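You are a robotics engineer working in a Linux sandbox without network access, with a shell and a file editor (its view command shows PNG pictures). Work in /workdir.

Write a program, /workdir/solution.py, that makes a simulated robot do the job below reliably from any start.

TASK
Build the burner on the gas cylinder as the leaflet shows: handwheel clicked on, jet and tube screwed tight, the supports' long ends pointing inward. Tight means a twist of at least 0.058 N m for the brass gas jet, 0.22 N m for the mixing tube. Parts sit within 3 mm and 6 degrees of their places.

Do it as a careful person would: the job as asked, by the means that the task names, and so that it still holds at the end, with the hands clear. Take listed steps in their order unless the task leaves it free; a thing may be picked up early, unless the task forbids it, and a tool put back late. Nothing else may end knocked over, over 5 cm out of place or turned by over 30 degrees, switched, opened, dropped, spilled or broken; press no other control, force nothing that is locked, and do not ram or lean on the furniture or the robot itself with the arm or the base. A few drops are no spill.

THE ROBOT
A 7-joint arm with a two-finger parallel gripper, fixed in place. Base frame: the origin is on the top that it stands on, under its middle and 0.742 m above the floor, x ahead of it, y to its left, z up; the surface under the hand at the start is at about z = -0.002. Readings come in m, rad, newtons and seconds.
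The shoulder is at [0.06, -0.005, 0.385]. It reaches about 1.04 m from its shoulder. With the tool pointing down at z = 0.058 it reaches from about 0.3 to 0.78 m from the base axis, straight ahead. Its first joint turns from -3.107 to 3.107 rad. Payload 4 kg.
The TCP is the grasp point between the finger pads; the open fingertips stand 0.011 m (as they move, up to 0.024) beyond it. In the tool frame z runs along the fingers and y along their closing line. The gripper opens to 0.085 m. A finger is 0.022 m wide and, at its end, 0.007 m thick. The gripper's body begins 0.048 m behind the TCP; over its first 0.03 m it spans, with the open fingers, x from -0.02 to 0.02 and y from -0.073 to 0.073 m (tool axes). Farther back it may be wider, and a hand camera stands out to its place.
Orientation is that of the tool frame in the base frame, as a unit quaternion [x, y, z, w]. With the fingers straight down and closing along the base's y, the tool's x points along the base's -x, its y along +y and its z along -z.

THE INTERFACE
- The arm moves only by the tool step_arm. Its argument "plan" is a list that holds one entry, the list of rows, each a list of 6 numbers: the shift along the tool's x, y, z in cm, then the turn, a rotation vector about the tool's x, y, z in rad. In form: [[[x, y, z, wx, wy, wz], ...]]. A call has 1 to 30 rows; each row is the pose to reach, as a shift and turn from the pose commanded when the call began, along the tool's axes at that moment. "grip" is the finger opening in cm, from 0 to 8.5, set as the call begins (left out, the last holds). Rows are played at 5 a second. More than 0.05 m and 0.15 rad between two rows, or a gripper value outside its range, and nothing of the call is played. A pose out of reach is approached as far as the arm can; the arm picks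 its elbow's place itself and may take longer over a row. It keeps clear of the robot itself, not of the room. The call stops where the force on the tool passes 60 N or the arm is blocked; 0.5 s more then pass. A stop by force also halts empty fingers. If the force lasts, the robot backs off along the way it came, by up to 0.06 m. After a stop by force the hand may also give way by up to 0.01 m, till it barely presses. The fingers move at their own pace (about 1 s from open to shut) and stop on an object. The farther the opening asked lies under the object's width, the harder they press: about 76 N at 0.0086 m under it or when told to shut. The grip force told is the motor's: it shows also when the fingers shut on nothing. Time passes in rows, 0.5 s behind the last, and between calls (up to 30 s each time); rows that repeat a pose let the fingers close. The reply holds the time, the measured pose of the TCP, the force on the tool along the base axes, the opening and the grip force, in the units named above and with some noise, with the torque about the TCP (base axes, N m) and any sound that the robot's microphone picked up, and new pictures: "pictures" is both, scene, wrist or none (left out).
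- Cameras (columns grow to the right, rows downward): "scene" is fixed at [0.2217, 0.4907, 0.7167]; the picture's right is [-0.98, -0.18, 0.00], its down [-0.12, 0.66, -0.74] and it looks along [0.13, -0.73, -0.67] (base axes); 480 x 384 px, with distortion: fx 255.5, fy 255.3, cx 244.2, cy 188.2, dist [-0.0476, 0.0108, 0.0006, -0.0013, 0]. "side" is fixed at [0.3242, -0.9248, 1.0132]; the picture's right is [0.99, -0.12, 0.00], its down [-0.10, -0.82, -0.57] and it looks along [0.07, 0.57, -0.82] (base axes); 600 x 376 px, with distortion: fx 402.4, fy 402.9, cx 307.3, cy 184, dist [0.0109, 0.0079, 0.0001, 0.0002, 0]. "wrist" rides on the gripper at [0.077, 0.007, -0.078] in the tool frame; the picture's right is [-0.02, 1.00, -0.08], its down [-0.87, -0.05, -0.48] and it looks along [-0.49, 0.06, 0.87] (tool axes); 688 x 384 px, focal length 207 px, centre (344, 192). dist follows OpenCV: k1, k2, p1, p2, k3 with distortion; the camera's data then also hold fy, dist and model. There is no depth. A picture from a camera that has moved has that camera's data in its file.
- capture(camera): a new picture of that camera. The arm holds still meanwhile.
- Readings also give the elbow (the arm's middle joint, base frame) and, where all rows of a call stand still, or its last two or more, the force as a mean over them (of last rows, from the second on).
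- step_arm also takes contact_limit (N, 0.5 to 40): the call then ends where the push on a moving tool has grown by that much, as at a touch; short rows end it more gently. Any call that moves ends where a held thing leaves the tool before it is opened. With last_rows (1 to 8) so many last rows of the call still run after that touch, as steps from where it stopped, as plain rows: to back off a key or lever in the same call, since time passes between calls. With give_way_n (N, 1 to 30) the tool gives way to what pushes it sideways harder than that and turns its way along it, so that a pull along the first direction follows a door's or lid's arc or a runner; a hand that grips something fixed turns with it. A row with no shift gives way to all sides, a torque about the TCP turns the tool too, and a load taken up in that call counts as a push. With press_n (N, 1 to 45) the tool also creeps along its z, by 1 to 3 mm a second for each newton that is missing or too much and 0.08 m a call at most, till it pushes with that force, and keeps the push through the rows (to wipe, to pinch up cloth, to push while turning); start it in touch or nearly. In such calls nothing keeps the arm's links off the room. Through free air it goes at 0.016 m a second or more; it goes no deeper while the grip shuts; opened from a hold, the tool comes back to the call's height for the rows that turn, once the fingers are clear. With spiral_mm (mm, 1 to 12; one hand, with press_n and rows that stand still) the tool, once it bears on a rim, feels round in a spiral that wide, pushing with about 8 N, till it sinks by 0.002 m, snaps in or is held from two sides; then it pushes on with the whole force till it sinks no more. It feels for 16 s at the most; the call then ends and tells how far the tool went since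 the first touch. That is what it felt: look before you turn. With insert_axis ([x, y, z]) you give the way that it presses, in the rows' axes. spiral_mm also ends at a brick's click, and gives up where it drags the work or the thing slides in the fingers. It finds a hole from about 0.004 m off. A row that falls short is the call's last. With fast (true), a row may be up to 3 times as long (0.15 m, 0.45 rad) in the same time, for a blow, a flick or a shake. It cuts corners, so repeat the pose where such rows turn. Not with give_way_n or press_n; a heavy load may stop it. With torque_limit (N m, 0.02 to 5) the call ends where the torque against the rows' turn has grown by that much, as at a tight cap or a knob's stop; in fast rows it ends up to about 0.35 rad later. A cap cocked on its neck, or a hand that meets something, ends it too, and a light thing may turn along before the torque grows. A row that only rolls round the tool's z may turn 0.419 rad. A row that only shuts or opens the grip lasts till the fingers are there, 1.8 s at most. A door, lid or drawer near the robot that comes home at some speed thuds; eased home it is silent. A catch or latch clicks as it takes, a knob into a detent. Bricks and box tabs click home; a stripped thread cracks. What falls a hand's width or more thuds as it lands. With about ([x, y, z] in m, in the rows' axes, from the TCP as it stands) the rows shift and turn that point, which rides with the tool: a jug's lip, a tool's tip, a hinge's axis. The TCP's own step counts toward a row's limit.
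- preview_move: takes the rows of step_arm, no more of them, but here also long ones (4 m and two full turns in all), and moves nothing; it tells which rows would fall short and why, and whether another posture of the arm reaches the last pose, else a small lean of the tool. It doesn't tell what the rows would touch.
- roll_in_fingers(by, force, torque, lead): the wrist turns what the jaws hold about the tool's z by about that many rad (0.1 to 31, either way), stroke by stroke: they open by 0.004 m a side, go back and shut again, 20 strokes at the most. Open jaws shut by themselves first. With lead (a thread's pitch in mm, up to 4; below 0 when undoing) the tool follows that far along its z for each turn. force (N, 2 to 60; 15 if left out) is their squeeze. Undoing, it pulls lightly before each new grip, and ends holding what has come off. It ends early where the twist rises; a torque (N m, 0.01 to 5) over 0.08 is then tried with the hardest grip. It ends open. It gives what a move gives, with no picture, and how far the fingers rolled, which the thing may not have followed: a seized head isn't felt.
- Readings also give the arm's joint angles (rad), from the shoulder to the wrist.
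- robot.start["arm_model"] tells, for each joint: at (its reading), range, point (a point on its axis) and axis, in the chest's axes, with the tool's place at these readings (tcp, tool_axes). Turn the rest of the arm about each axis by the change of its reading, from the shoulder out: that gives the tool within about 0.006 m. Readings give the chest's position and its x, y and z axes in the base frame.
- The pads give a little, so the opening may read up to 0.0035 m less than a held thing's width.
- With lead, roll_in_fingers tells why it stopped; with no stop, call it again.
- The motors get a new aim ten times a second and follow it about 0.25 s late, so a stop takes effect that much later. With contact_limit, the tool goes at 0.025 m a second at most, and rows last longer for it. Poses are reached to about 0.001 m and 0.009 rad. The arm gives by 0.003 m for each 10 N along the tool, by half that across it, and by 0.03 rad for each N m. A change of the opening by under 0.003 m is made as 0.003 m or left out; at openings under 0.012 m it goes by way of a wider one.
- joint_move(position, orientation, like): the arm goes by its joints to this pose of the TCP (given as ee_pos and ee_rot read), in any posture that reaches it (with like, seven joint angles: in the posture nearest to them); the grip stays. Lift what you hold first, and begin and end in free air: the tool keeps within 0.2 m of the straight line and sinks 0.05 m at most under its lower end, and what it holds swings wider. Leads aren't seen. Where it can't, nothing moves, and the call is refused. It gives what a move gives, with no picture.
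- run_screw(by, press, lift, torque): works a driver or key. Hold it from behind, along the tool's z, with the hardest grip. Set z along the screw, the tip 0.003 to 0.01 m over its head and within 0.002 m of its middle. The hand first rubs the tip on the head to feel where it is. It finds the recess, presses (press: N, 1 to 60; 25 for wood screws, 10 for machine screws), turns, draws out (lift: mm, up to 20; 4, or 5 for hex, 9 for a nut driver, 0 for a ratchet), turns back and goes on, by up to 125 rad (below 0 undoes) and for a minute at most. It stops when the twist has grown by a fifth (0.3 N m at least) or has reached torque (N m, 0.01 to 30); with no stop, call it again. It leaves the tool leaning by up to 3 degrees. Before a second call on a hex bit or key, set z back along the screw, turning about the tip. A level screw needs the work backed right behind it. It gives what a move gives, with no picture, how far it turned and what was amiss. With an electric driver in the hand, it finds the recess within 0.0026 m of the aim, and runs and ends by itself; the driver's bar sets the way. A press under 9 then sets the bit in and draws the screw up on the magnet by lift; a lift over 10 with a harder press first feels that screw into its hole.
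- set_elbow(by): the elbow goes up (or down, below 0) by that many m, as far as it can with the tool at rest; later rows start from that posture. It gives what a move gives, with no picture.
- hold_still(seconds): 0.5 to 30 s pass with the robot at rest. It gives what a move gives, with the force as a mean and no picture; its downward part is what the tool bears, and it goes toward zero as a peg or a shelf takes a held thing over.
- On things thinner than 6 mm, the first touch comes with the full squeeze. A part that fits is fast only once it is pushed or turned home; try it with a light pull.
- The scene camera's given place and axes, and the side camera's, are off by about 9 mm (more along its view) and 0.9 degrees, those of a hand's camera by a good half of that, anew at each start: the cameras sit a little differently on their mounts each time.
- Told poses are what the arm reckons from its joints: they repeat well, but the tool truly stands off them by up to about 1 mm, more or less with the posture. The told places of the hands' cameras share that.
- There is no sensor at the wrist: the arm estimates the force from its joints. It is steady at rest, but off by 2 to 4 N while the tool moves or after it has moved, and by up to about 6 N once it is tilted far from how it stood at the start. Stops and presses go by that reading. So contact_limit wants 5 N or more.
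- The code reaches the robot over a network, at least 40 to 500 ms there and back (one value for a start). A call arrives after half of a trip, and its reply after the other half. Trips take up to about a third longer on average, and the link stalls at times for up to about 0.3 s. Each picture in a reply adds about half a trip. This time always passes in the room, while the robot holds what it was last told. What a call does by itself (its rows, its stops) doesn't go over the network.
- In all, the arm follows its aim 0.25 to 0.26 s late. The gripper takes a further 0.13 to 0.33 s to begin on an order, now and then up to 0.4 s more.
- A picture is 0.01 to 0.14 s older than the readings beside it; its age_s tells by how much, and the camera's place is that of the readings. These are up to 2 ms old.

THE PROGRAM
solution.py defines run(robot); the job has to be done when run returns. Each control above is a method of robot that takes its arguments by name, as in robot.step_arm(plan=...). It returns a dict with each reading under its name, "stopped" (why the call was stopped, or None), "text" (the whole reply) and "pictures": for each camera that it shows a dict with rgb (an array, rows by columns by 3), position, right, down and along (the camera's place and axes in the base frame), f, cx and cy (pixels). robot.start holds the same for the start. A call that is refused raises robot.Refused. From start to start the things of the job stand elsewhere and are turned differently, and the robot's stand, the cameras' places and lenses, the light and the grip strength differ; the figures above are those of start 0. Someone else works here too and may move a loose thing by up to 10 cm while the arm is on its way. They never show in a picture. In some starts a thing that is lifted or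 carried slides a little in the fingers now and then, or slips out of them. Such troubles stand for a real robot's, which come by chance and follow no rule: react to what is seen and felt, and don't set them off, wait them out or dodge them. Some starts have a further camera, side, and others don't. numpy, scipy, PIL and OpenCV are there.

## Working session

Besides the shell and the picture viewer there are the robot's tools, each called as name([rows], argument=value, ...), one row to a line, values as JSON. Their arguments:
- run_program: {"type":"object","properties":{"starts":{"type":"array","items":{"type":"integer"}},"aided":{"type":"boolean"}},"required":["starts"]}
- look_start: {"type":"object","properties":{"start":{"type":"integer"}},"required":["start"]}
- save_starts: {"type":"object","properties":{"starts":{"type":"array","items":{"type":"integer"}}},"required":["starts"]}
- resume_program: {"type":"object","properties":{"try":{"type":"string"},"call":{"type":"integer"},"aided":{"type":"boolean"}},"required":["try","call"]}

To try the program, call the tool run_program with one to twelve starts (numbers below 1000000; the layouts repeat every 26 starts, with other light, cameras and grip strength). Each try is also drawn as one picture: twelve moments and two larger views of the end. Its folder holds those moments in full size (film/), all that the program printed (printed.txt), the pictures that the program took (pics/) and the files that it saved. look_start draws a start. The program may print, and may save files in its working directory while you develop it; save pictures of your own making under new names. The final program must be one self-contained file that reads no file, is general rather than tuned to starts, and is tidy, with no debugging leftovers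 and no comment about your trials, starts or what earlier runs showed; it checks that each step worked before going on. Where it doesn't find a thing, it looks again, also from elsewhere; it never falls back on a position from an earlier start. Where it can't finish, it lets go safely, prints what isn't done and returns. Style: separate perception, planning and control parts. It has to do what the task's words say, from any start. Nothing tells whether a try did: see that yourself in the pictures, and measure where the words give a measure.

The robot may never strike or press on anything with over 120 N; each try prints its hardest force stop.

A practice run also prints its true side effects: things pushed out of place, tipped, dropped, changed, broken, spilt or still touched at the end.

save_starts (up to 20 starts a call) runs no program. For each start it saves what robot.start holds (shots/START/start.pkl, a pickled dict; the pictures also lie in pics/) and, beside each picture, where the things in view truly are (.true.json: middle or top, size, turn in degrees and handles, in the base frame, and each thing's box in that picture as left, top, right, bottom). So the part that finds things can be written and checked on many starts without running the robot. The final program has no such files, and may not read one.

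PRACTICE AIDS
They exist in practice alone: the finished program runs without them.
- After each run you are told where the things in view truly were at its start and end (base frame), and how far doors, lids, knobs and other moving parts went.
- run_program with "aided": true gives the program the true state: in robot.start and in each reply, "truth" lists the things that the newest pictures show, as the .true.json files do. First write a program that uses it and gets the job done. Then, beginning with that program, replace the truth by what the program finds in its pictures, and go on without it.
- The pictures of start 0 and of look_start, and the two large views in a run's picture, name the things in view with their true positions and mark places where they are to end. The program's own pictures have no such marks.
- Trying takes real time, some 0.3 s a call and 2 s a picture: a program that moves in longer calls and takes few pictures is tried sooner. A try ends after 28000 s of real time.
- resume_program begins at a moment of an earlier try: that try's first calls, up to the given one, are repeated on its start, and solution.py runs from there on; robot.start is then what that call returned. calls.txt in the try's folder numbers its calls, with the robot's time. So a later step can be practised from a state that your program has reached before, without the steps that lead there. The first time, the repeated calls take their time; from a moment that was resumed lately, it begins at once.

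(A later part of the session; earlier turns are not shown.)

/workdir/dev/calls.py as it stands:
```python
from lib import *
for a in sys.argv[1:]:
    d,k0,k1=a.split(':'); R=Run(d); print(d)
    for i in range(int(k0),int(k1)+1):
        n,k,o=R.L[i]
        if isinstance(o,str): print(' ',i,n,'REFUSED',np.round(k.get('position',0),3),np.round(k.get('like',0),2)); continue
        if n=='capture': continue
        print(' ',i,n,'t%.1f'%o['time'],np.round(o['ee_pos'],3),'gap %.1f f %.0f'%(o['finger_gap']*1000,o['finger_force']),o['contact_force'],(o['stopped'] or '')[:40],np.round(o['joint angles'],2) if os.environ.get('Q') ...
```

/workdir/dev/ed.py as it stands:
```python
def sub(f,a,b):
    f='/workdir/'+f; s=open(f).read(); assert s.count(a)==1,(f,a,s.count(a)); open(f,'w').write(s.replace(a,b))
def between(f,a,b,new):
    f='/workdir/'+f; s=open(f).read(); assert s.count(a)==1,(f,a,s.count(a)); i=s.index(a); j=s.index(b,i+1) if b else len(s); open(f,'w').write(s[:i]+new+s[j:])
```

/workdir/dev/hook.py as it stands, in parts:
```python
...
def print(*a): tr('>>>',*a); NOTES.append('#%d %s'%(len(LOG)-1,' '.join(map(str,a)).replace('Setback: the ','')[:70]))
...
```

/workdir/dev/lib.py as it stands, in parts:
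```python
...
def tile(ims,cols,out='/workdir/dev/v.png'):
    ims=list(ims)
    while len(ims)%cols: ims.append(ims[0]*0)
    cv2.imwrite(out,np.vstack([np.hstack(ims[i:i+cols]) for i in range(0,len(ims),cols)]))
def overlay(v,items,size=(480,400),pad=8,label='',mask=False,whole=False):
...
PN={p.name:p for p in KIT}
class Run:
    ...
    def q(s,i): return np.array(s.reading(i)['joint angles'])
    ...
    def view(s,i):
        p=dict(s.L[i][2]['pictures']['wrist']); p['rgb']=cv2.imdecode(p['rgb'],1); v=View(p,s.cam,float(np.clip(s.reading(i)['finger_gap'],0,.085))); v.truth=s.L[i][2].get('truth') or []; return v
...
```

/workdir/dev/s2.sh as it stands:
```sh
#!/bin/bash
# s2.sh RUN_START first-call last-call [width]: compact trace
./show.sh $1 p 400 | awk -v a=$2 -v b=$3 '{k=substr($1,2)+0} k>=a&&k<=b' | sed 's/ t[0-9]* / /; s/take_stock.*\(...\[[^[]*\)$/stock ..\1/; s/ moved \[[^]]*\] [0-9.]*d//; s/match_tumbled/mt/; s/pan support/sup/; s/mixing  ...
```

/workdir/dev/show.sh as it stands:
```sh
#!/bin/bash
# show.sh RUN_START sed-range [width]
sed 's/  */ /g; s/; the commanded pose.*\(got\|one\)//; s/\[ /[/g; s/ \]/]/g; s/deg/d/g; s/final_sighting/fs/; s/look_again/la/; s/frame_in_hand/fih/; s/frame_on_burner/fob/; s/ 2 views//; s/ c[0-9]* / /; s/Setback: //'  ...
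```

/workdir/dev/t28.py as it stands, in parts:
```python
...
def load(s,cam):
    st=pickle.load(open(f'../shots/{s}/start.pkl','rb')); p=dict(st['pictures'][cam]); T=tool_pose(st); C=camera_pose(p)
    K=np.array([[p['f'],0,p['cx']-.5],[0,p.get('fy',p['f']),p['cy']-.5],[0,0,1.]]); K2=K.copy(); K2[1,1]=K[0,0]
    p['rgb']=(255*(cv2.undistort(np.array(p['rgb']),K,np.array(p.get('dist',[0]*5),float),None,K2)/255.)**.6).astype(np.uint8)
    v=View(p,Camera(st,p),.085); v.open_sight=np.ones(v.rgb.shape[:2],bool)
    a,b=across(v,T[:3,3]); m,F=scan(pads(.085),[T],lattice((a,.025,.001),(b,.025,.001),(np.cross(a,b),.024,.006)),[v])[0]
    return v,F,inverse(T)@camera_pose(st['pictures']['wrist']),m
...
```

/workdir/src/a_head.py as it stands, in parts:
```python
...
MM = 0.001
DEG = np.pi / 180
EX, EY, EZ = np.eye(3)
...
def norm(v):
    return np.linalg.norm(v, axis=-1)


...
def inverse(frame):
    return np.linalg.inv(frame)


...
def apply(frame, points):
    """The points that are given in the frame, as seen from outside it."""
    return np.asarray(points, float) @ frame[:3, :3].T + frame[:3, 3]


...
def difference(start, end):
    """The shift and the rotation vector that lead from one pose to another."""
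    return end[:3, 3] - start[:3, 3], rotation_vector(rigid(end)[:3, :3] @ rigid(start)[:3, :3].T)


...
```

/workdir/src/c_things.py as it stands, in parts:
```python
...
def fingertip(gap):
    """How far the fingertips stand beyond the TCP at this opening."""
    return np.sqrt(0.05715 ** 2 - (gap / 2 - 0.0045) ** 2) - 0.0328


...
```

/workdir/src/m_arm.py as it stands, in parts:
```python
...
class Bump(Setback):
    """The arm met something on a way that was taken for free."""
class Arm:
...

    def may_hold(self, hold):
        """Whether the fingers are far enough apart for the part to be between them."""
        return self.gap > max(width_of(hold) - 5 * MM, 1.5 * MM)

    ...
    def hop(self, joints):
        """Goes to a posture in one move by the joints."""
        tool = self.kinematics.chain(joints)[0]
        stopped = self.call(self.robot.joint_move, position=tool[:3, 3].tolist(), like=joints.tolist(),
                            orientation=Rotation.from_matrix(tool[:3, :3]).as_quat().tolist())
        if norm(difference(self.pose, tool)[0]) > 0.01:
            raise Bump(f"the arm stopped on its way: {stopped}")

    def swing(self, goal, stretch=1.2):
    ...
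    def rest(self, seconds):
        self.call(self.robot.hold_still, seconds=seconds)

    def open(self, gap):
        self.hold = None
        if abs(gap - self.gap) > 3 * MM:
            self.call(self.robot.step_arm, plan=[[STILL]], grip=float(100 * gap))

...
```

```bash
cd /workdir/dev; cat > t85.py <<'E'
import glob,re,numpy as np
for f in sorted(glob.glob('../runs/0[123]*/trace.txt')):
    L=open(f).read().split('\n')
    for i,l in enumerate(L):
        if 'frame_in_hand' not in l: continue
        m=re.findall(r'\[([^\]]*)\] ([\d.]+)deg',l)
        if not m: continue
        v=[(np.array(a.split(),float),float(b)) for a,b in m]
        if np.linalg.norm(v[-1][0])>4 or np.linalg.norm(v[0][0])>4:
            part=[x for x in L[:i] if ' pick ' in x][-1].split(' pick ')[1].split(' grip')[0].split()[-1]
            nxt=[x for x in L[i:] if ' insert ' in x or '>>>' in x][0]
            print(f.split('/')[2].replace('start',''),l.split()[0],part,re.sub(r'\s+',' ',l.split(' ag ')[1]).replace('deg','d').replace('[ ','['),'|',nxt.split()[4] if ' insert ' in nxt else 'lost')
E
python t85.py | tail -40
```

```text
022_57 #162 shield 0.14>0.72 [-4.4 0.5 2.7] 4.6d err [0.4 0.4 -0.5] 4.4d was err [3. -1.8 3.4] 0.3d | True
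022_57 #310 support 0.41>0.76 [-10.5 0.5 8. ] 16.0d err [-2.2 12.4 -4.2] 15.7d was err [0.6 0.3 0.3] 0.4d | True
022_57 #344 support 0.52>0.72 [-10.4 0.3 6.4] 22.5d err [-1.4 11.5 1.6] 23.1d was err [1.1 -0.2 4.6] 0.7d | True
022_57 #377 support 0.64>0.76 [-8.2 0.1 9.2] 13.7d err [-2.2 11.7 -6.5] 14.4d was err [-0. 1.3 -0.2] 0.9d | True
022_64 #53 handwheel 0.11>0.64 [-0.6 -0.1 -5.9] 16.6d err [-0.6 0.1 -2.1] 5.8d was err [-0.8 -0.4 -8. ] 18.5d | True
022_65 #295 support 0.59>0.67 [-0.2 0.3 0.2] 0.4d err [-2. 0.8 3.4] 4.9d was err [-2.4 0.8 3.5] 4.6d | False
022_67 #328 support 0.34>0.56 [-0.1 -0.1 0.1] 0.3d err [1.2 -7.6 5.2] 0.4d was err [1.3 -7.5 5.2] 0.3d | False
022_67 #337 support 0.54>0.57 [-0. -0. 0.3] 0.1d err [1. -8.6 5. ] 1.1d was err [1.1 -8.6 5.4] 1.2d | False
022_76 #351 handwheel 0.08>0.48 [2.4 0. 7.1] 32.0d err [1.2 -1.6 -13.1] 90.7d was err [1.2 -3.9 -6. ] 91.0d | False
022_76 #362 handwheel 0.54>0.55 [-0. -0. -0.1] 0.2d err [1.1 5.9 -11.7] 90.0d was err [1.1 5.9 -11.8] 90.2d | False
023_57 #151 shield 0.14>0.71 [-5. 0.6 1.8] 4.2d err [0.4 0.3 -0.3] 4.5d was err [3.6 -2.5 2.9] 0.4d | True
023_64 #315 support 0.38>0.77 [-0.1 -0.5 0.2] 0.6d err [-0.8 -1. 9.3] 2.0d was err [-1. -1.5 9.4] 1.8d | False
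023_64 #324 support 0.54>0.79 [-0.2 -0.4 -0.1] 0.3d err [-3.4 1. 10.3] 5.4d was err [-3.6 0.6 10.1] 5.3d | False
023_64 #432 support 0.56>0.65 [-0.2 0.2 0. ] 0.2d err [-1.6 -2. 21.3] 3.0d was err [-1.7 -2.3 21.3] 2.8d | False
023_64 #441 support 0.34>0.50 [-0.4 -0.7 -0.2] 0.8d err [-6.6 -3.1 18.1] 3.3d was err [-7.1 -2.6 17.8] 3.0d | lost
023_67 #267 cap 0.36>0.69 [-2.1 -0. 2.1] 0.9d err [1.1 -1.7 1.5] 1.0d was err [2.4 -2.1 4.2] 0.2d | True
023_70 #117 jet 0.27>0.46 [2.8 -0.1 -4.5] 17.1d err [0.2 1.6 5.3] 17.1d was err [-0.7 0.8 0.1] 0.1d | False
023_70 #126 jet 0.41>0.46 [-0.2 0. -0.1] 0.1d err [-0.7 -1.3 5.9] 0.2d was err [-0.8 -1.5 5.8] 0.2d | False
024_64 #53 shield 0.16>0.78 [0.9 0.6 9.1] 2.2d err [0.8 -0.8 -0.9] 2.2d was err [-0. 0. 8.2] 0.4d | True
026_101 #351 support 0.67>0.74 [0. 0.1 0.3] 0.2d err [0. -0.3 5.9] 1.1d was err [0.1 -0.1 6.2] 1.1d | True
026_67 #279 cap 0.33>0.59 [0.8 -0.1 1.2] 0.2d err [0.3 -1.4 3.1] 0.7d was err [-0.8 -1.2 4. ] 0.5d | True
027_105 #647 support 0.46>0.48 [0. -0.1 0. ] 0.2d err [3.7 1.4 0.9] 5.6d was err [3.7 1.3 0.9] 5.5d | False
027_106 #746 cap 0.27>0.41 [-1.1 0. -0.9] 1.5d err [-1.6 -2.4 -0.9] 179.2d was err [-1.9 -2.9 -2.3] 177.9d | False
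027_107 #688 support 0.21>0.69 [5.7 0.4 4. ] 0.5d err [-3. -0.4 0.5] 4.6d was err [-0.8 -0.8 7.1] 4.9d | True
027_109 #858 support 0.61>0.69 [-0.2 0.2 0.2] 0.4d err [175.7 -266.7 209.1] 18.4d was err [175.9 -266.8 209.2] 18.6d | True
027_109 #994 support 0.62>0.67 [0. 0.1 0.1] 0.2d err [162.8 -177.5 209.6] 101.8d was err [163. -177.5 209.6] 101.9d | True
028_106 #445 shield 0.12>0.13 [-0.5 0.1 -0.4] 0.3d err [-0.3 -8.5 -1.4] 0.1d was err [-0.3 -9. -1.7] 0.4d | True
029_113 #792 support 0.76>0.78 [-0.3 0. -0.2] 0.3d err [0.4 -0.4 10.5] 2.3d was err [0.1 -0.5 10.3] 2.0d | True
029_113 #940 support 0.57>0.56 [-0.3 0.1 -0.1] 0.3d err [-0. -0.2 6.3] 1.7d was err [0. -0.1 6.1] 1.7d | True
031_128 #225 head 0.21>0.58 [-10.1 0.6 9.2] 26.8d was | False
031_128 #334 support 0.21>0.66 [-8.2 -0.3 6.3] 7.5d was | False
031_128 #343 support 0.26>0.68 [-8.6 -0.3 6.4] 8.1d was | False
031_135 #145 shield 0.22>0.52 [-7. 0.5 10.1] 3.4d was | True
031_135 #323 cap 0.21>0.72 [-1.3 -0.2 5.2] 0.3d was | True
031_139 #118 shield 0.10>0.77 [2.3 1.2 3.9] 3.7d was | True
```

```bash
cd /workdir/dev; cat > t86.py <<'E'
from lib import *
ims=[]
for a in sys.argv[1:]:
    d,k=a.split(':'); k=int(k); R=Run(d); n,f,r=R.S['hand',k]; P=PN[n]; v=R.view(k)
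    ims.append(overlay(v,[(P.shape,v.tool@r)],(400,400),pad=25,label=a))
    print(a,difference(f,r)[0]/MM,difference(f,r)[1]/DEG,'pinch in part',apply(inverse(f),(fingertip(v.gap)-6*MM)*EZ)/MM,apply(inverse(r),(fingertip(v.gap)-6*MM)*EZ)/MM)
tile(ims,4)
E
python t86.py 031_128:225 031_128:232 031_128:334 031_128:343; python calls.py 031_128:219:231;  python calls.py 031_128:327:342
```

```text
031_128:225 [-14.949   0.644   5.009] [ -0.265 -26.774  -0.11 ] pinch in part [-0.841  0.694 20.858] [ 3.904  0.214 33.819]
031_128:232 [ 0.313 -0.014  0.74 ] [-0.002  0.028  0.004] pinch in part [-0.89   0.694 20.763] [-0.293  0.71  21.274]
031_128:334 [-14.594  -0.175   2.858] [ 0.026 -7.536 -0.334] pinch in part [-0.324 -0.571 90.081] [-1.483 -0.321 96.21 ]
031_128:343 [-15.49   -0.181   2.651] [ 0.031 -8.101 -0.279] pinch in part [-0.324 -0.571 90.081] [-1.439 -0.345 96.288]
031_128
  219 step_arm t752.4 [ 0.755 -0.465  0.04 ] gap 71.3 f 0 [-0.6, 0.1, -0.7]  
  220 step_arm t753.9 [ 0.759 -0.468  0.032] gap 71.3 f 0 [-0.7, 0.6, -1.9]  
  221 step_arm t756.1 [ 0.759 -0.468  0.032] gap 55.2 f 86 [-0.4, 0.1, -0.7]  
  222 step_arm t758.8 [ 0.76  -0.468  0.083] gap 54.5 f 73 [-0.6, 0.4, -2.6]  
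  223 joint_move t766.6 [ 0.475 -0.272  0.35 ] gap 54.5 f 73 [-0.5, 0.1, -4.1]  
  224 joint_move t767.8 [ 0.476 -0.272  0.3  ] gap 54.5 f 73 [-1.9, 0.3, -2.5]  
  226 step_arm t769.6 [ 0.476 -0.282  0.291] gap 54.5 f 73 [-0.3, -1.6, -3.5]  
  227 step_arm t770.5 [ 0.476 -0.282  0.291] gap 54.0 f 73 [-0.3, -1.5, -3.6]  
  228 step_arm t772.0 [ 0.475 -0.281  0.29 ] gap 54.5 f 73 [-0.8, -1.8, -2.0] stopped in row 4: the force on the tool  
  229 step_arm t789.2 [ 0.473 -0.276  0.291] gap 54.0 f 88 [-1.1, -3.0, 3.2]  
  230 step_arm t790.1 [ 0.473 -0.276  0.291] gap 54.0 f 88 [-0.5, -3.2, 2.0]  
  231 step_arm t791.3 [ 0.475 -0.28   0.306] gap 54.0 f 88 [-2.1, -2.4, -4.6]  
031_128
  327 step_arm t1063.6 [ 0.419 -0.101  0.129] gap 20.9 f 0 [-0.5, -0.1, -4.0]  
  328 step_arm t1065.0 [ 0.418 -0.102  0.121] gap 20.9 f 0 [-0.5, -0.2, -1.8]  
  329 step_arm t1066.7 [ 0.418 -0.102  0.121] gap 6.0 f 87 [0.2, -0.6, -1.9]  
  330 step_arm t1069.3 [ 0.418 -0.101  0.171] gap 6.0 f 87 [-1.0, 0.6, -1.9]  
  331 joint_move t1072.7 [0.483 0.006 0.311] gap 6.0 f 87 [-0.9, -1.1, -4.3]  
  332 joint_move t1075.8 [ 0.478 -0.357  0.41 ] gap 6.0 f 88 [-0.4, -1.5, -3.3]  
  333 joint_move t1077.0 [ 0.477 -0.355  0.329] gap 6.0 f 88 [-1.7, -0.4, -2.5]  
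  335 step_arm t1078.5 [ 0.476 -0.357  0.317] gap 6.0 f 88 [-0.1, 0.1, -3.5]  
  336 step_arm t1079.3 [ 0.477 -0.356  0.317] gap 6.0 f 88 [-0.8, 0.6, -3.7]  
  337 step_arm t1080.2 [ 0.477 -0.356  0.318] gap 6.0 f 88 [-0.4, 1.1, -3.2]  
  338 step_arm t1081.0 [ 0.477 -0.356  0.317] gap 6.0 f 88 [-1.2, 1.5, -2.7]  
  339 step_arm t1083.2 [ 0.476 -0.356  0.308] gap 6.0 f 88 [-1.4, 0.3, -1.3] stopped in row 8: the force on the tool  
  340 step_arm t1101.1 [ 0.481 -0.349  0.305] gap 6.0 f 88 [-0.7, 0.0, 3.3]  
  341 step_arm t1101.9 [ 0.481 -0.349  0.305] gap 6.0 f 88 [-0.8, 0.1, 3.2]  
  342 step_arm t1103.4 [ 0.476 -0.355  0.33 ] gap 6.0 f 87 [-1.4, -0.1, -3.9]  
```

View /workdir/dev/v.png

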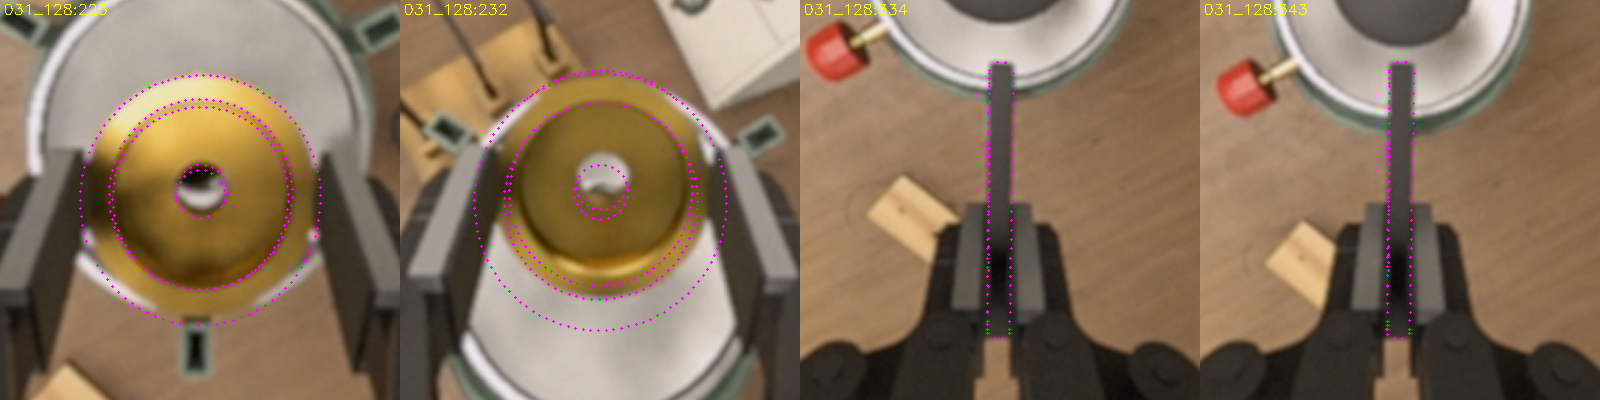

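run_program(starts=[140,141,142,143,144,145,146,147,148,149,150,164], aided=false)

```text
start 140: the program ran to its end; ended at 1112 s after 355 calls; force stops 0; side effects: none; picture: runs/032_start140/film.png
truly, at the start (base frame, m): wind shield middle [0.46, -0.379, 0.01], turned -165.0 degrees; brass burner head middle [0.56, -0.587, 0.011], turned -69.0 degrees; black burner cap middle [0.298, -0.514, 0.006], turned -20.0 degrees; pan support middle [0.289, -0.085, 0.062], turned -78.0 degrees; pan support middle [0.344, -0.073, 0.062], turned -78.0 degrees; pan support middle [0.4, -0.073, 0.062], turned 93.0 degrees; red handwheel middle [0.127, -0.56, 0.025], turned 84.0 degrees; brass gas jet middle [0.154, -0.408, 0.005], turned 77.0 degrees; mixing tube middle [0.311, -0.624, 0.011], turned 158.0 degrees; leaflet middle [0.581, 0.016, 0.122], turned -81.0 degrees; slotted block middle [0.346, -0.083, 0.017], turned -78.0 degrees
truly, at the end (base frame, m): wind shield middle [0.294, -0.372, 0.188], turned 145.0 degrees; brass burner head middle [0.294, -0.372, 0.23], turned 121.0 degrees; black burner cap middle [0.295, -0.372, 0.245], turned -24.0 degrees; pan support middle [0.251, -0.322, 0.214], turned 130.0 degrees; pan support middle [0.36, -0.361, 0.214], turned 10.0 degrees; pan support middle [0.272, -0.435, 0.214], turned -110.0 degrees; red handwheel middle [0.191, -0.391, 0.155], turned -80.0 degrees; mixing tube middle [0.294, -0.372, 0.204], turned 96.0 degrees; leaflet middle [0.581, 0.016, 0.122], turned -81.0 degrees; slotted block middle [0.346, -0.082, 0.017], turned -78.0 degrees
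t1112 c272 #354 The burner is built. 1

start 141: the program ran to its end; ended at 1288 s after 407 calls; force stops 0; side effects: none; picture: runs/032_start141/film.png
truly, at the start (base frame, m): wind shield middle [0.667, -0.097, 0.007], turned -8.0 degrees; brass burner head middle [0.408, -0.317, 0.008], turned 74.0 degrees; black burner cap middle [0.857, -0.34, 0.003], turned -169.0 degrees; pan support middle [0.378, 0.039, 0.059], turned -31.0 degrees; pan support middle [0.407, 0.087, 0.059], turned -31.0 degrees; pan support middle [0.437, 0.135, 0.059], turned -31.0 degrees; red handwheel middle [0.653, -0.393, 0.021], turned -53.0 degrees; brass gas jet middle [0.541, -0.4, 0.001], turned -79.0 degrees; mixing tube middle [0.361, -0.153, 0.008], turned -6.0 degrees; slotted block middle [0.416, 0.082, 0.013], turned -31.0 degrees
truly, at the end (base frame, m): wind shield middle [0.483, -0.111, 0.186], turned -11.0 degrees; brass burner head middle [0.484, -0.111, 0.229], turned 103.0 degrees; black burner cap middle [0.484, -0.111, 0.245], turned 100.0 degrees; pan support middle [0.5, -0.176, 0.212], turned -76.0 degrees; pan support middle [0.532, -0.065, 0.212], turned 44.0 degrees; pan support middle [0.418, -0.092, 0.213], turned 164.0 degrees; red handwheel middle [0.407, -0.185, 0.153], turned -46.0 degrees; brass gas jet middle [0.484, -0.111, 0.198], turned -151.0 degrees; mixing tube middle [0.484, -0.111, 0.203], turned -83.0 degrees; slotted block middle [0.416, 0.082, 0.013], turned -32.0 degrees
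t1288 c310 #273 pan support isn't in the fingers.; #406 The burner is built. 2

start 142: the program ran to its end; ended at 1676 s after 484 calls; force stops 0; side effects: none; picture: runs/032_start142/film.png
truly, at the start (base frame, m): wind shield middle [0.574, 0.419, 0.011], turned 13.0 degrees; brass burner head middle [0.933, 0.173, 0.012], turned -144.0 degrees; black burner cap middle [0.897, 0.059, 0.007], turned -127.0 degrees; pan support middle [0.294, 0.017, 0.062], turned 23.0 degrees; pan support middle [0.273, 0.068, 0.062], turned 23.0 degrees; pan support middle [0.251, 0.119, 0.062], turned 23.0 degrees; red handwheel middle [0.709, -0.001, 0.025], turned 153.0 degrees; brass gas jet middle [0.84, 0.279, 0.005], turned 151.0 degrees; mixing tube middle [0.638, 0.042, 0.023], turned 137.0 degrees
truly, at the end (base frame, m): wind shield middle [0.504, 0.189, 0.187], turned 5.0 degrees; brass burner head middle [0.504, 0.19, 0.228], turned -19.0 degrees; black burner cap middle [0.505, 0.19, 0.244], turned -77.0 degrees; pan support middle [0.443, 0.167, 0.212], turned -160.0 degrees; pan support middle [0.555, 0.147, 0.212], turned -40.0 degrees; pan support middle [0.516, 0.255, 0.212], turned 80.0 degrees; red handwheel middle [0.487, 0.087, 0.154], turned -10.0 degrees; brass gas jet middle [0.505, 0.19, 0.198], turned 135.0 degrees; mixing tube middle [0.505, 0.19, 0.203], turned 76.0 degrees
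t1676 c662 #80 gas jet isn't in the fingers.; #298 burner cap isn't in the fingers.; #483 The burner is built. 3

start 143: the program ran to its end; ended at 1157 s after 355 calls; force stops 0; side effects: none; picture: runs/032_start143/film.png
truly, at the start (base frame, m): wind shield middle [0.291, 0.738, 0.01], turned -94.0 degrees; brass burner head middle [0.269, 0.591, 0.011], turned -136.0 degrees; black burner cap middle [0.516, 0.706, 0.005], turned 153.0 degrees; pan support middle [0.312, 0.133, 0.065], turned 53.0 degrees; pan support middle [0.264, 0.169, 0.065], turned 53.0 degrees; pan support middle [0.215, 0.205, 0.065], turned 53.0 degrees; red handwheel middle [0.536, 0.473, 0.025], turned -137.0 degrees; brass gas jet middle [0.105, 0.464, 0.004], turned -134.0 degrees; mixing tube middle [0.407, 0.331, 0.011], turned 1.0 degrees
truly, at the end (base frame, m): wind shield middle [0.272, 0.418, 0.199], turned -41.0 degrees; brass burner head middle [0.273, 0.418, 0.244], turned -156.0 degrees; black burner cap middle [0.273, 0.418, 0.261], turned -93.0 degrees; pan support middle [0.265, 0.347, 0.227], turned -96.0 degrees; pan support middle [0.337, 0.447, 0.227], turned 24.0 degrees; pan support middle [0.215, 0.46, 0.227], turned 144.0 degrees; red handwheel middle [0.363, 0.352, 0.164], turned 54.0 degrees; brass gas jet middle [0.273, 0.418, 0.212], turned 26.0 degrees; mixing tube middle [0.273, 0.418, 0.217], turned -64.0 degrees
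t1156 c244 #353 The burner is built. 1

start 144: the program ran to its end; ended at 1212 s after 399 calls; force stops 0; side effects: none; picture: runs/032_start144/film.png
truly, at the start (base frame, m): wind shield middle [0.405, 0.426, 0.008], turned 78.0 degrees; brass burner head middle [0.639, 0.359, 0.009], turned 21.0 degrees; black burner cap middle [0.478, 0.175, 0.003], turned -20.0 degrees; pan support middle [0.04, 0.252, 0.062], turned -15.0 degrees; pan support middle [0.055, 0.309, 0.062], turned -15.0 degrees; pan support middle [0.071, 0.366, 0.062], turned -15.0 degrees; red handwheel middle [0.445, 0.014, 0.023], turned 147.0 degrees; brass gas jet middle [0.303, 0.35, 0.002], turned 121.0 degrees; mixing tube middle [0.546, 0.015, 0.009], turned -29.0 degrees; parts board middle [0.4, 0.042, 0.008], turned -33.0 degrees
truly, at the end (base frame, m): wind shield middle [0.303, 0.237, 0.195], turned 113.0 degrees; brass burner head middle [0.303, 0.237, 0.239], turned 39.0 degrees; black burner cap middle [0.303, 0.237, 0.255], turned 0.0 degrees; pan support middle [0.317, 0.305, 0.222], turned 79.0 degrees; pan support middle [0.357, 0.19, 0.222], turned -41.0 degrees; pan support middle [0.237, 0.213, 0.222], turned -161.0 degrees; red handwheel middle [0.283, 0.128, 0.16], turned -11.0 degrees; mixing tube middle [0.303, 0.237, 0.212], turned 162.0 degrees; parts board middle [0.4, 0.042, 0.008], turned -33.0 degrees
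t1212 c301 #397 The burner is built. 1

start 145: the program ran to its end; ended at 1313 s after 400 calls; force stops 0; side effects: none; picture: runs/032_start145/film.png
truly, at the start (base frame, m): wind shield middle [0.701, -0.172, 0.004], turned -66.0 degrees; brass burner head middle [0.82, -0.539, 0.005], turned 121.0 degrees; black burner cap middle [0.796, -0.251, 0.0], turned 143.0 degrees; pan support middle [0.378, -0.033, 0.057], turned -68.0 degrees; pan support middle [0.431, -0.011, 0.057], turned -68.0 degrees; pan support middle [0.484, 0.01, 0.057], turned -68.0 degrees; red handwheel middle [0.554, -0.481, 0.018], turned 140.0 degrees; brass gas jet middle [0.721, -0.501, -0.002], turned 40.0 degrees; mixing tube middle [0.671, -0.351, 0.005], turned 9.0 degrees; slotted block middle [0.435, -0.021, 0.011], turned -68.0 degrees
truly, at the end (base frame, m): wind shield middle [0.544, -0.214, 0.185], turned -111.0 degrees; brass burner head middle [0.544, -0.215, 0.228], turned -61.0 degrees; black burner cap middle [0.543, -0.215, 0.244], turned 141.0 degrees; pan support middle [0.594, -0.168, 0.211], turned 43.0 degrees; pan support middle [0.56, -0.28, 0.211], turned -77.0 degrees; pan support middle [0.479, -0.195, 0.211], turned 163.0 degrees; red handwheel middle [0.466, -0.287, 0.152], turned -47.0 degrees; brass gas jet middle [0.544, -0.214, 0.197], turned 51.0 degrees; mixing tube middle [0.544, -0.214, 0.202], turned -74.0 degrees; slotted block middle [0.435, -0.021, 0.011], turned -68.0 degrees
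t1313 c241 #230 arm stopped on its way: None.; #399 The burner is built. 2

start 146: the program ran to its end; ended at 1542 s after 482 calls; force stops 0; side effects: none; picture: runs/032_start146/film.png
truly, at the start (base frame, m): wind shield middle [0.474, -0.256, 0.01], turned -13.0 degrees; brass burner head middle [0.461, -0.58, 0.011], turned -113.0 degrees; black burner cap middle [0.341, -0.743, 0.006], turned 24.0 degrees; pan support middle [0.192, -0.266, 0.063], turned -68.0 degrees; pan support middle [0.246, -0.244, 0.063], turned -68.0 degrees; pan support middle [0.3, -0.222, 0.063], turned -68.0 degrees; red handwheel middle [0.206, -0.692, 0.025], turned 114.0 degrees; brass gas jet middle [0.545, -0.572, 0.004], turned -36.0 degrees; mixing tube middle [0.431, -0.495, 0.011], turned -137.0 degrees
truly, at the end (base frame, m): wind shield middle [0.312, -0.386, 0.194], turned -78.0 degrees; brass burner head middle [0.313, -0.386, 0.238], turned -117.0 degrees; black burner cap middle [0.313, -0.387, 0.254], turned 26.0 degrees; pan support middle [0.267, -0.334, 0.221], turned 131.0 degrees; pan support middle [0.38, -0.372, 0.221], turned 11.0 degrees; pan support middle [0.29, -0.451, 0.221], turned -109.0 degrees; red handwheel middle [0.205, -0.407, 0.16], turned -79.0 degrees; brass gas jet middle [0.312, -0.385, 0.206], turned -57.0 degrees; mixing tube middle [0.312, -0.385, 0.211], turned 130.0 degrees
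t1542 c309 #269 burner cap isn't in the fingers.; #427 pan support didn't go home.; #481 The burner is built. 3

start 147: the program ran to its end; ended at 1140 s after 372 calls; force stops 0; side effects: none; picture: runs/032_start147/film.png
truly, at the start (base frame, m): wind shield middle [0.596, 0.051, 0.003], turned 161.0 degrees; brass burner head middle [0.644, -0.156, 0.004], turned 166.0 degrees; black burner cap middle [0.619, 0.253, -0.001], turned -96.0 degrees; pan support middle [0.174, 0.231, 0.055], turned -31.0 degrees; pan support middle [0.203, 0.28, 0.055], turned -31.0 degrees; pan support middle [0.232, 0.328, 0.055], turned -31.0 degrees; red handwheel middle [0.473, -0.12, 0.017], turned 148.0 degrees; brass gas jet middle [0.238, 0.02, -0.002], turned 33.0 degrees; mixing tube middle [0.782, 0.023, 0.004], turned 94.0 degrees
truly, at the end (base frame, m): wind shield middle [0.408, 0.131, 0.181], turned 162.0 degrees; brass burner head middle [0.408, 0.13, 0.223], turned -162.0 degrees; black burner cap middle [0.407, 0.131, 0.239], turned -98.0 degrees; pan support middle [0.341, 0.133, 0.207], turned 178.0 degrees; pan support middle [0.443, 0.187, 0.207], turned 58.0 degrees; pan support middle [0.439, 0.07, 0.207], turned -62.0 degrees; red handwheel middle [0.352, 0.041, 0.148], turned -32.0 degrees; brass gas jet middle [0.408, 0.131, 0.193], turned -150.0 degrees; mixing tube middle [0.408, 0.131, 0.198], turned 145.0 degrees
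t1140 c294 #145 mixing tube isn't in the fingers.; #298 pan support isn't in the fingers.; #371 The burner is built. 3

start 148: the program ran to its end; ended at 1222 s after 385 calls; force stops 0; side effects: none; picture: runs/032_start148/film.png
truly, at the start (base frame, m): wind shield middle [0.797, -0.355, 0.007], turned 82.0 degrees; brass burner head middle [0.547, -0.493, 0.008], turned -140.0 degrees; black burner cap middle [0.586, -0.188, 0.003], turned 151.0 degrees; pan support middle [0.245, 0.049, 0.06], turned -73.0 degrees; pan support middle [0.3, 0.066, 0.06], turned -73.0 degrees; pan support middle [0.355, 0.082, 0.06], turned -73.0 degrees; red handwheel middle [0.451, -0.515, 0.022], turned 136.0 degrees; brass gas jet middle [0.357, -0.117, 0.001], turned 80.0 degrees; mixing tube middle [0.248, -0.236, 0.008], turned 166.0 degrees; leaflet middle [0.477, 0.295, 0.124], turned -61.0 degrees; slotted block middle [0.303, 0.056, 0.014], turned -73.0 degrees
truly, at the end (base frame, m): wind shield middle [0.418, -0.209, 0.189], turned -50.0 degrees; brass burner head middle [0.418, -0.209, 0.232], turned -121.0 degrees; black burner cap middle [0.418, -0.209, 0.248], turned 140.0 degrees; pan support middle [0.355, -0.179, 0.215], turned 155.0 degrees; pan support middle [0.474, -0.17, 0.215], turned 35.0 degrees; pan support middle [0.423, -0.276, 0.215], turned -85.0 degrees; red handwheel middle [0.329, -0.27, 0.155], turned -55.0 degrees; mixing tube middle [0.418, -0.209, 0.205], turned -85.0 degrees; leaflet middle [0.477, 0.295, 0.124], turned -61.0 degrees; slotted block middle [0.303, 0.056, 0.014], turned -73.0 degrees
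t1222 c385 #384 The burner is built. 1

start 149: the program ran to its end; ended at 1422 s after 471 calls; force stops 0; side effects: none; picture: runs/032_start149/film.png
truly, at the start (base frame, m): wind shield middle [0.169, 0.727, 0.005], turned -114.0 degrees; brass burner head middle [0.375, 0.393, 0.006], turned 33.0 degrees; black burner cap middle [0.424, 0.772, 0.001], turned -62.0 degrees; pan support middle [0.006, 0.26, 0.056], turned 16.0 degrees; pan support middle [-0.01, 0.314, 0.056], turned 16.0 degrees; pan support middle [-0.025, 0.368, 0.057], turned 17.0 degrees; red handwheel middle [0.426, 0.596, 0.019], turned -122.0 degrees; brass gas jet middle [0.29, 0.458, -0.001], turned 154.0 degrees; mixing tube middle [0.316, 0.582, 0.006], turned -154.0 degrees; leaflet middle [-0.243, 0.556, 0.129], turned 48.0 degrees
truly, at the end (base frame, m): wind shield middle [0.154, 0.5, 0.182], turned -110.0 degrees; brass burner head middle [0.153, 0.5, 0.224], turned 82.0 degrees; black burner cap middle [0.153, 0.5, 0.24], turned 74.0 degrees; pan support middle [0.124, 0.44, 0.208], turned -116.0 degrees; pan support middle [0.116, 0.555, 0.208], turned 124.0 degrees; pan support middle [0.22, 0.504, 0.208], turned 4.0 degrees; red handwheel middle [0.212, 0.412, 0.15], turned 34.0 degrees; brass gas jet middle [0.154, 0.5, 0.194], turned 5.0 degrees; mixing tube middle [0.154, 0.5, 0.199], turned -32.0 degrees; leaflet middle [-0.243, 0.556, 0.129], turned 48.0 degrees
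t1422 c487 #166 mixing tube isn't where it was.; #189 mixing tube isn't in the fingers.; #470 The burner is built. 3

start 150: the program ran to its end; ended at 1241 s after 367 calls; force stops 0; side effects: none; picture: runs/032_start150/film.png
truly, at the start (base frame, m): wind shield middle [0.779, -0.409, 0.01], turned -136.0 degrees; brass burner head middle [0.676, 0.013, 0.011], turned -128.0 degrees; black burner cap middle [0.904, -0.243, 0.006], turned 55.0 degrees; pan support middle [0.292, -0.02, 0.063], turned -13.0 degrees; pan support middle [0.305, 0.036, 0.062], turned -13.0 degrees; pan support middle [0.317, 0.091, 0.062], turned -13.0 degrees; red handwheel middle [0.55, -0.313, 0.025], turned 140.0 degrees; brass gas jet middle [0.784, -0.06, 0.005], turned 80.0 degrees; mixing tube middle [0.608, -0.151, 0.011], turned 98.0 degrees
truly, at the end (base frame, m): wind shield middle [0.542, -0.031, 0.19], turned -101.0 degrees; brass burner head middle [0.542, -0.031, 0.233], turned -137.0 degrees; black burner cap middle [0.541, -0.031, 0.248], turned -44.0 degrees; pan support middle [0.584, 0.021, 0.216], turned 51.0 degrees; pan support middle [0.567, -0.094, 0.216], turned -69.0 degrees; pan support middle [0.476, -0.022, 0.216], turned 171.0 degrees; red handwheel middle [0.476, -0.115, 0.157], turned -39.0 degrees; brass gas jet middle [0.542, -0.032, 0.202], turned -12.0 degrees; mixing tube middle [0.542, -0.032, 0.207], turned 49.0 degrees
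t1241 c242 #366 The burner is built. 1

start 164: the program ran to its end; ended at 1141 s after 385 calls; force stops 0; side effects: none; picture: runs/032_start164/film.png
truly, at the start (base frame, m): wind shield middle [0.537, 0.114, 0.012], turned -148.0 degrees; brass burner head middle [0.196, -0.262, 0.013], turned 11.0 degrees; black burner cap middle [0.505, -0.211, 0.007], turned -82.0 degrees; pan support middle [0.149, 0.393, 0.066], turned -85.0 degrees; pan support middle [0.208, 0.398, 0.066], turned -85.0 degrees; pan support middle [0.267, 0.404, 0.067], turned -85.0 degrees; red handwheel middle [0.242, -0.161, 0.027], turned -65.0 degrees; brass gas jet middle [0.161, -0.002, 0.006], turned -34.0 degrees; mixing tube middle [0.327, -0.06, 0.013], turned 151.0 degrees
truly, at the end (base frame, m): wind shield middle [0.319, 0.147, 0.2], turned -89.0 degrees; brass burner head middle [0.319, 0.148, 0.245], turned 99.0 degrees; black burner cap middle [0.319, 0.148, 0.261], turned -24.0 degrees; pan support middle [0.286, 0.211, 0.228], turned 118.0 degrees; pan support middle [0.389, 0.145, 0.228], turned -2.0 degrees; pan support middle [0.281, 0.088, 0.228], turned -122.0 degrees; red handwheel middle [0.207, 0.152, 0.165], turned -92.0 degrees; brass gas jet middle [0.319, 0.148, 0.212], turned -120.0 degrees; mixing tube middle [0.319, 0.148, 0.218], turned 160.0 degrees
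t1141 c399 #383 The burner is built. 1
```

```bash
cd /workdir/dev; ./s2.sh 032_145 220 245 170; python calls.py 032_145:226:234; python - <<'E'
from lib import *
R=Run('032_145'); print(R.L[230][1]); print(R.q(229),R.q(230),R.q(231)); print(R.L[230][2]['text'][-300:])
E
./s2.sh 032_146 400 440 150
```

```text
#221 la head ag 0.66 at [0.82 -0.538 0.006]
#221 pick head grip 0 1.7 1.5 [45, 45]
#225 fs ag 0.71 [0.1 0.2 -0.] 0.0d
#230 >>> arm stopped on its way: None.
#245 la head ag 0.70 at [0.71 -0.069 0.006]
#245 pick head grip 0 0.2 0.1 [0, 0]
032_145
  226 step_arm t823.8 [ 0.811 -0.53   0.03 ] gap 70.1 f 0 [0.9, -0.3, -2.2]  
  227 step_arm t825.7 [ 0.816 -0.533  0.025] gap 70.1 f 0 [-0.6, -1.8, -0.4]  
  228 step_arm t828.1 [ 0.817 -0.533  0.026] gap 53.6 f 89 [-0.4, -1.8, 2.2]  
  229 step_arm t831.0 [ 0.817 -0.534  0.075] gap 53.6 f 89 [0.1, -0.3, -1.7]  
  230 joint_move t832.9 [ 0.82  -0.536  0.138] gap 53.6 f 90 [1.2, -1.4, 1.9]  
  231 hold_still t835.3 [ 0.817 -0.534  0.125] gap 53.6 f 89 [2.5, -1.7, -3.3]  
  232 joint_move t838.8 [ 0.817 -0.434  0.351] gap 53.6 f 90 [0.6, 0.2, 0.5]  
  233 joint_move t843.6 [ 0.703 -0.067  0.125] gap 53.6 f 90 [0.1, -1.4, -2.1]  
  234 joint_move t845.1 [ 0.704 -0.067  0.074] gap 53.6 f 90 [-1.6, -2.0, -1.2]  
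{'position': [0.817170799052086, -0.5342302196716493, 0.1258116882420449], 'like': [-0.5854324246302482, 1.4181497584014147, -0.112, 0.5000751437704825, 0.5218760255667074, 0.4877073153462031, -0.5465881489079079], 'orientation': [0.8520368207312691, -0.3549143298208396, 0.35499696078109627, 0.14847973748010312]}
[-0.583  1.511 -0.112  0.445  0.552  0.452 -0.576] [-0.588  1.41  -0.131  0.485  0.534  0.504 -0.541] [-0.588  1.421 -0.124  0.496  0.538  0.494 -0.55 ]
1.2, -1.4, 1.9]
torque: [0.27, 0.41, -0.12]
finger_gap: 0.0536
finger_force: 89.7
joint angles: [-0.588, 1.41, -0.131, 0.485, 0.534, 0.504, -0.541]
elbow: [0.4021, -0.2349, 0.453]
chest position: [-0.0001, -0.0001, 0.3846]
chest axes: [[1.0, 0.0, 0.0001], [0.0, 1.0, -0.0001], [-0.0001, 0.0001, 1.0]]
#403 fs ag 0.66 [-1.1 3.1 1.6] 0.0d
#410 fih gap 5.9 ag 0.49>0.71 [-0. 0.4 0.] 0.4d was
#415 stopped in row 8: TOUCH [2.2, -0.9, -1.4]
#416 the tool went since the first touch: [-0.0006, 0.0054, -0.0007] [0.3, -10.1, 5.0]
#416 press 8 N at [255.9 -314.9 294.4]
#417 insert False at [-1. 6.2 19.8] 0.4d F [0.4, -10.6, 2.7]
#419 fih gap 5.9 ag 0.11>0.30 [-0.2 -1.3 -0.3] 1.2d was
#420 stopped in row 1: TOUCH [0.9, 0.4, -2.0]
#424 stopped in row 4: TOUCH [1.1, -0.1, -3.3]
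#425 the tool went since the first touch: [0.0004, -0.0063, -0.0615] | stopped in row 10: it sank and bears again, or is held from two sides; the comm
#425 press 8 N at [257.9 -329.6 243.]
#426 insert False at [5.2 -13. -28.7] 6.8d F [2.2, -0.2, -3.4]
#427 >>> sup didn't go home.
#434 stopped in row 5: TOUCH [-0.1, 0.5, -1.7]
```

```bash
cd /workdir/dev; python - <<'E'
from ed import *
sub('src/m_arm.py','''        if norm(difference(self.pose, tool)[0]) > 0.01:
            raise Bump(f"the arm stopped on its way: {stopped}")
''','''        if not stopped and not self.is_near(tool):
            self.rest(1.0)  # an outstretched arm swings past its aim before it settles
        if not self.is_near(tool):
            raise Bump(f"the arm stopped on its way ({stopped or 'no reason was given'})")
''')
sub('src/m_arm.py','''    def may_hold(self, hold):
''','''    def is_near(self, target):
        return norm(difference(self.pose, target)[0]) < 0.01

    def may_hold(self, hold):
''')
E
cat > t87.py <<'E'
from lib import *
# how far off each joint move ends, the largest forces, and what was heard
import collections
off=[];F=[];H=collections.Counter()
for f in sorted(glob.glob('../runs/03[012]_*/log.pkl')):
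    L=pickle.load(open(f,'rb'))
    for i,(n,k,o) in enumerate(L):
        if not isinstance(o,dict) or 'ee_pos' not in o: continue
        if n=='joint_move' and not o['stopped']: off.append(norm(np.array(k['position'])-o['ee_pos'])/MM)
        F.append((round(float(norm(np.array(o['contact_force'])))),f.split('/')[2][-3:],i,n,k.get('press_n')))
        for l in o['text'].split('\n'):
            if l.startswith('heard'): H[l]+=1
print(len(off),np.percentile(off,(50,90,99,99.9,100))); print(sorted(f for f in F if not f[4])[-6:],max(F)); print(H)
E
python t87.py; ./build.sh; grep -n "print(" ../solution.py; grep -n -i "truth\|open(\|pickle\|trial\|debug" ../solution.py | grep -v "\.open(\|def open"
```

```text
4805 [ 0.535  0.876  1.239  2.04  12.428]
[(27, '142', 56, 'step_arm', None), (28, '143', 57, 'step_arm', None), (31, '135', 453, 'step_arm', None), (39, '146', 422, 'step_arm', None), (42, '146', 423, 'step_arm', None), (46, '135', 454, 'step_arm', None)] (46, '135', 454, 'step_arm', None)
Counter({'heard: snap': 35, 'heard: thud': 5})
2317 solution.py
2291:                print(f"Setback: {trouble}.")
2313:        print("The burner is built.")
2316:        print(f"Stopped: {trouble}. Not done: {', '.join(missing) or 'the last check'}.")
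```

```bash
cd /workdir/dev; python calls.py 032_146:409:427; ./s2.sh 031_135 435 470 150; python calls.py 031_135:440:458; python t86.py 032_146:410 032_146:419 031_135:441 031_135:450 | cut -c1-100
```

```text
032_146
  409 joint_move t1356.0 [ 0.257 -0.321  0.324] gap 5.9 f 35 [0.8, -0.8, -2.6]  
  411 step_arm t1357.7 [ 0.257 -0.322  0.307] gap 5.9 f 34 [3.0, -2.9, -2.4]  
  412 step_arm t1358.5 [ 0.257 -0.322  0.307] gap 5.9 f 35 [4.0, -3.8, -2.9]  
  413 step_arm t1359.3 [ 0.257 -0.322  0.308] gap 5.9 f 35 [4.0, -3.6, -1.6]  
  414 step_arm t1360.1 [ 0.257 -0.321  0.306] gap 5.9 f 35 [3.2, -3.5, -1.5]  
  415 step_arm t1362.3 [ 0.256 -0.321  0.295] gap 5.9 f 34 [2.2, -0.9, -1.4] stopped in row 8: the force on the tool  
  416 step_arm t1379.5 [ 0.256 -0.315  0.294] gap 5.9 f 34 [0.3, -10.1, 5.0]  
  417 step_arm t1380.3 [ 0.256 -0.315  0.294] gap 5.9 f 35 [0.4, -10.6, 2.7]  
  418 step_arm t1381.7 [ 0.257 -0.315  0.321] gap 5.9 f 35 [1.4, 1.2, -5.2]  
  420 step_arm t1383.2 [ 0.257 -0.318  0.317] gap 5.9 f 35 [0.9, 0.4, -2.0] stopped in row 1: the force on the tool  
  421 step_arm t1384.0 [ 0.258 -0.322  0.317] gap 5.9 f 35 [-1.3, 3.3, 19.3]  
  422 step_arm t1384.9 [ 0.258 -0.325  0.316] gap 5.9 f 35 [-0.3, 1.8, 38.5]  
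  423 step_arm t1385.7 [ 0.258 -0.322  0.309] gap 5.9 f 35 [-0.4, 1.9, 42.1]  
  424 step_arm t1387.0 [ 0.257 -0.323  0.306] gap 5.9 f 35 [1.1, -0.1, -3.3] stopped in row 4: the force on the tool  
  425 step_arm t1404.9 [ 0.258 -0.33   0.243] gap 5.9 f 36 [1.9, 0.0, -1.9] stopped in row 10: it sank and bears aga 
  426 step_arm t1405.8 [ 0.258 -0.33   0.244] gap 5.9 f 35 [2.2, -0.2, -3.4]  
  427 step_arm t1408.6 [ 0.257 -0.322  0.324] gap 5.9 f 35 [2.0, -0.5, -4.4]  
#441 fih gap 6.0 ag 0.28>0.64 [-0.3 -0.6 -0.] 0.6d was
#446 stopped in row 9: TOUCH [-0.2, -2.3, -1.5]
#447 the tool went since the first touch: [-0.0046, 0.0065, -0.0011] [-3.1, -5.0, 5.9]
#447 press 8 N at [341.7 -301.9 297.3]
#448 insert False at [-3.4 5.6 18.] 0.9d F [-2.5, -5.0, 4.0]
#450 fih gap 6.5 ag 0.14>0.13 [0. -0.1 -0.] 0.2d was
#451 stopped in row 1: TOUCH [0.6, -1.5, -0.8]
#455 stopped in row 4: TOUCH [0.9, -1.3, -1.0]
#456 the tool went since the first touch: [-0.0039, -0.0052, -0.0531] | stopped in row 10: it sank and bears again, or is held from two sides; the com
#456 press 8 N at [344.9 -317.9 267.1]
#457 insert False at [0.6 -11. -11.4] 1.5d F [1.4, -1.8, -2.0]
#458 >>> sup didn't go home.
#464 stopped in row 3: TOUCH [0.5, -0.5, -0.4]
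031_135
  440 joint_move t1498.0 [ 0.347 -0.307  0.329] gap 6.0 f 34 [0.3, -0.8, -3.6]  
  442 step_arm t1500.4 [ 0.344 -0.308  0.312] gap 6.0 f 34 [-0.5, -0.3, -0.7]  
  443 step_arm t1501.5 [ 0.345 -0.308  0.312] gap 6.0 f 34 [-2.4, 0.2, -2.2]  
  444 step_arm t1502.8 [ 0.346 -0.308  0.312] gap 6.0 f 34 [-1.9, 0.2, -2.7]  
  445 step_arm t1503.9 [ 0.346 -0.308  0.312] gap 6.0 f 34 [-2.1, -0.7, -2.9]  
  446 step_arm t1506.7 [ 0.346 -0.308  0.298] gap 6.0 f 34 [-0.2, -2.3, -1.5] stopped in row 9: the force on the tool  
  447 step_arm t1524.2 [ 0.342 -0.302  0.297] gap 6.0 f 34 [-3.1, -5.0, 5.9]  
  448 step_arm t1525.5 [ 0.342 -0.302  0.297] gap 6.0 f 34 [-2.5, -5.0, 4.0]  
  449 step_arm t1527.5 [ 0.347 -0.306  0.326] gap 6.5 f 34 [2.0, 0.3, -4.1]  
  451 step_arm t1529.9 [ 0.346 -0.306  0.321] gap 6.5 f 34 [0.6, -1.5, -0.8] stopped in row 1: the force on the tool  
  452 step_arm t1531.0 [ 0.346 -0.309  0.321] gap 6.0 f 34 [-1.2, 1.3, 15.6]  
  453 step_arm t1532.2 [ 0.346 -0.31   0.321] gap 6.0 f 34 [-1.7, 1.7, 30.9]  
  454 step_arm t1533.3 [ 0.347 -0.31   0.321] gap 6.0 f 34 [-3.3, 1.5, 46.0]  
  455 step_arm t1535.2 [ 0.348 -0.312  0.32 ] gap 6.0 f 34 [0.9, -1.3, -1.0] stopped in row 4: the force on the tool  
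  456 step_arm t1551.7 [ 0.345 -0.318  0.267] gap 6.0 f 34 [1.3, -1.1, -0.9] stopped in row 10: it sank and bears aga 
  457 step_arm t1552.8 [ 0.345 -0.318  0.268] gap 6.0 f 34 [1.4, -1.8, -2.0]  
  458 step_arm t1555.3 [ 0.346 -0.308  0.33 ] gap 6.5 f 34 [1.2, -1.7, -4.1]  
032_146:410 [-0.08   0.788  0.045] [-0.427 -0.057  0.069] pinch in part [-0.653 -0.296 89.228] [-0.6
032_146:419 [-0.327 -2.357 -0.232] [ 1.177 -0.167 -0.013] pinch in part [-0.653 -0.296 89.228] [-0.5
031_135:441 [-0.558 -1.022  0.147] [ 0.499 -0.286 -0.062] pinch in part [-1.317  0.656 92.081] [-1.2
031_135:450 [ 0.078 -0.324 -0.044] [ 0.149  0.057 -0.096] pinch in part [-1.319  0.656 92.075] [-1.3
```

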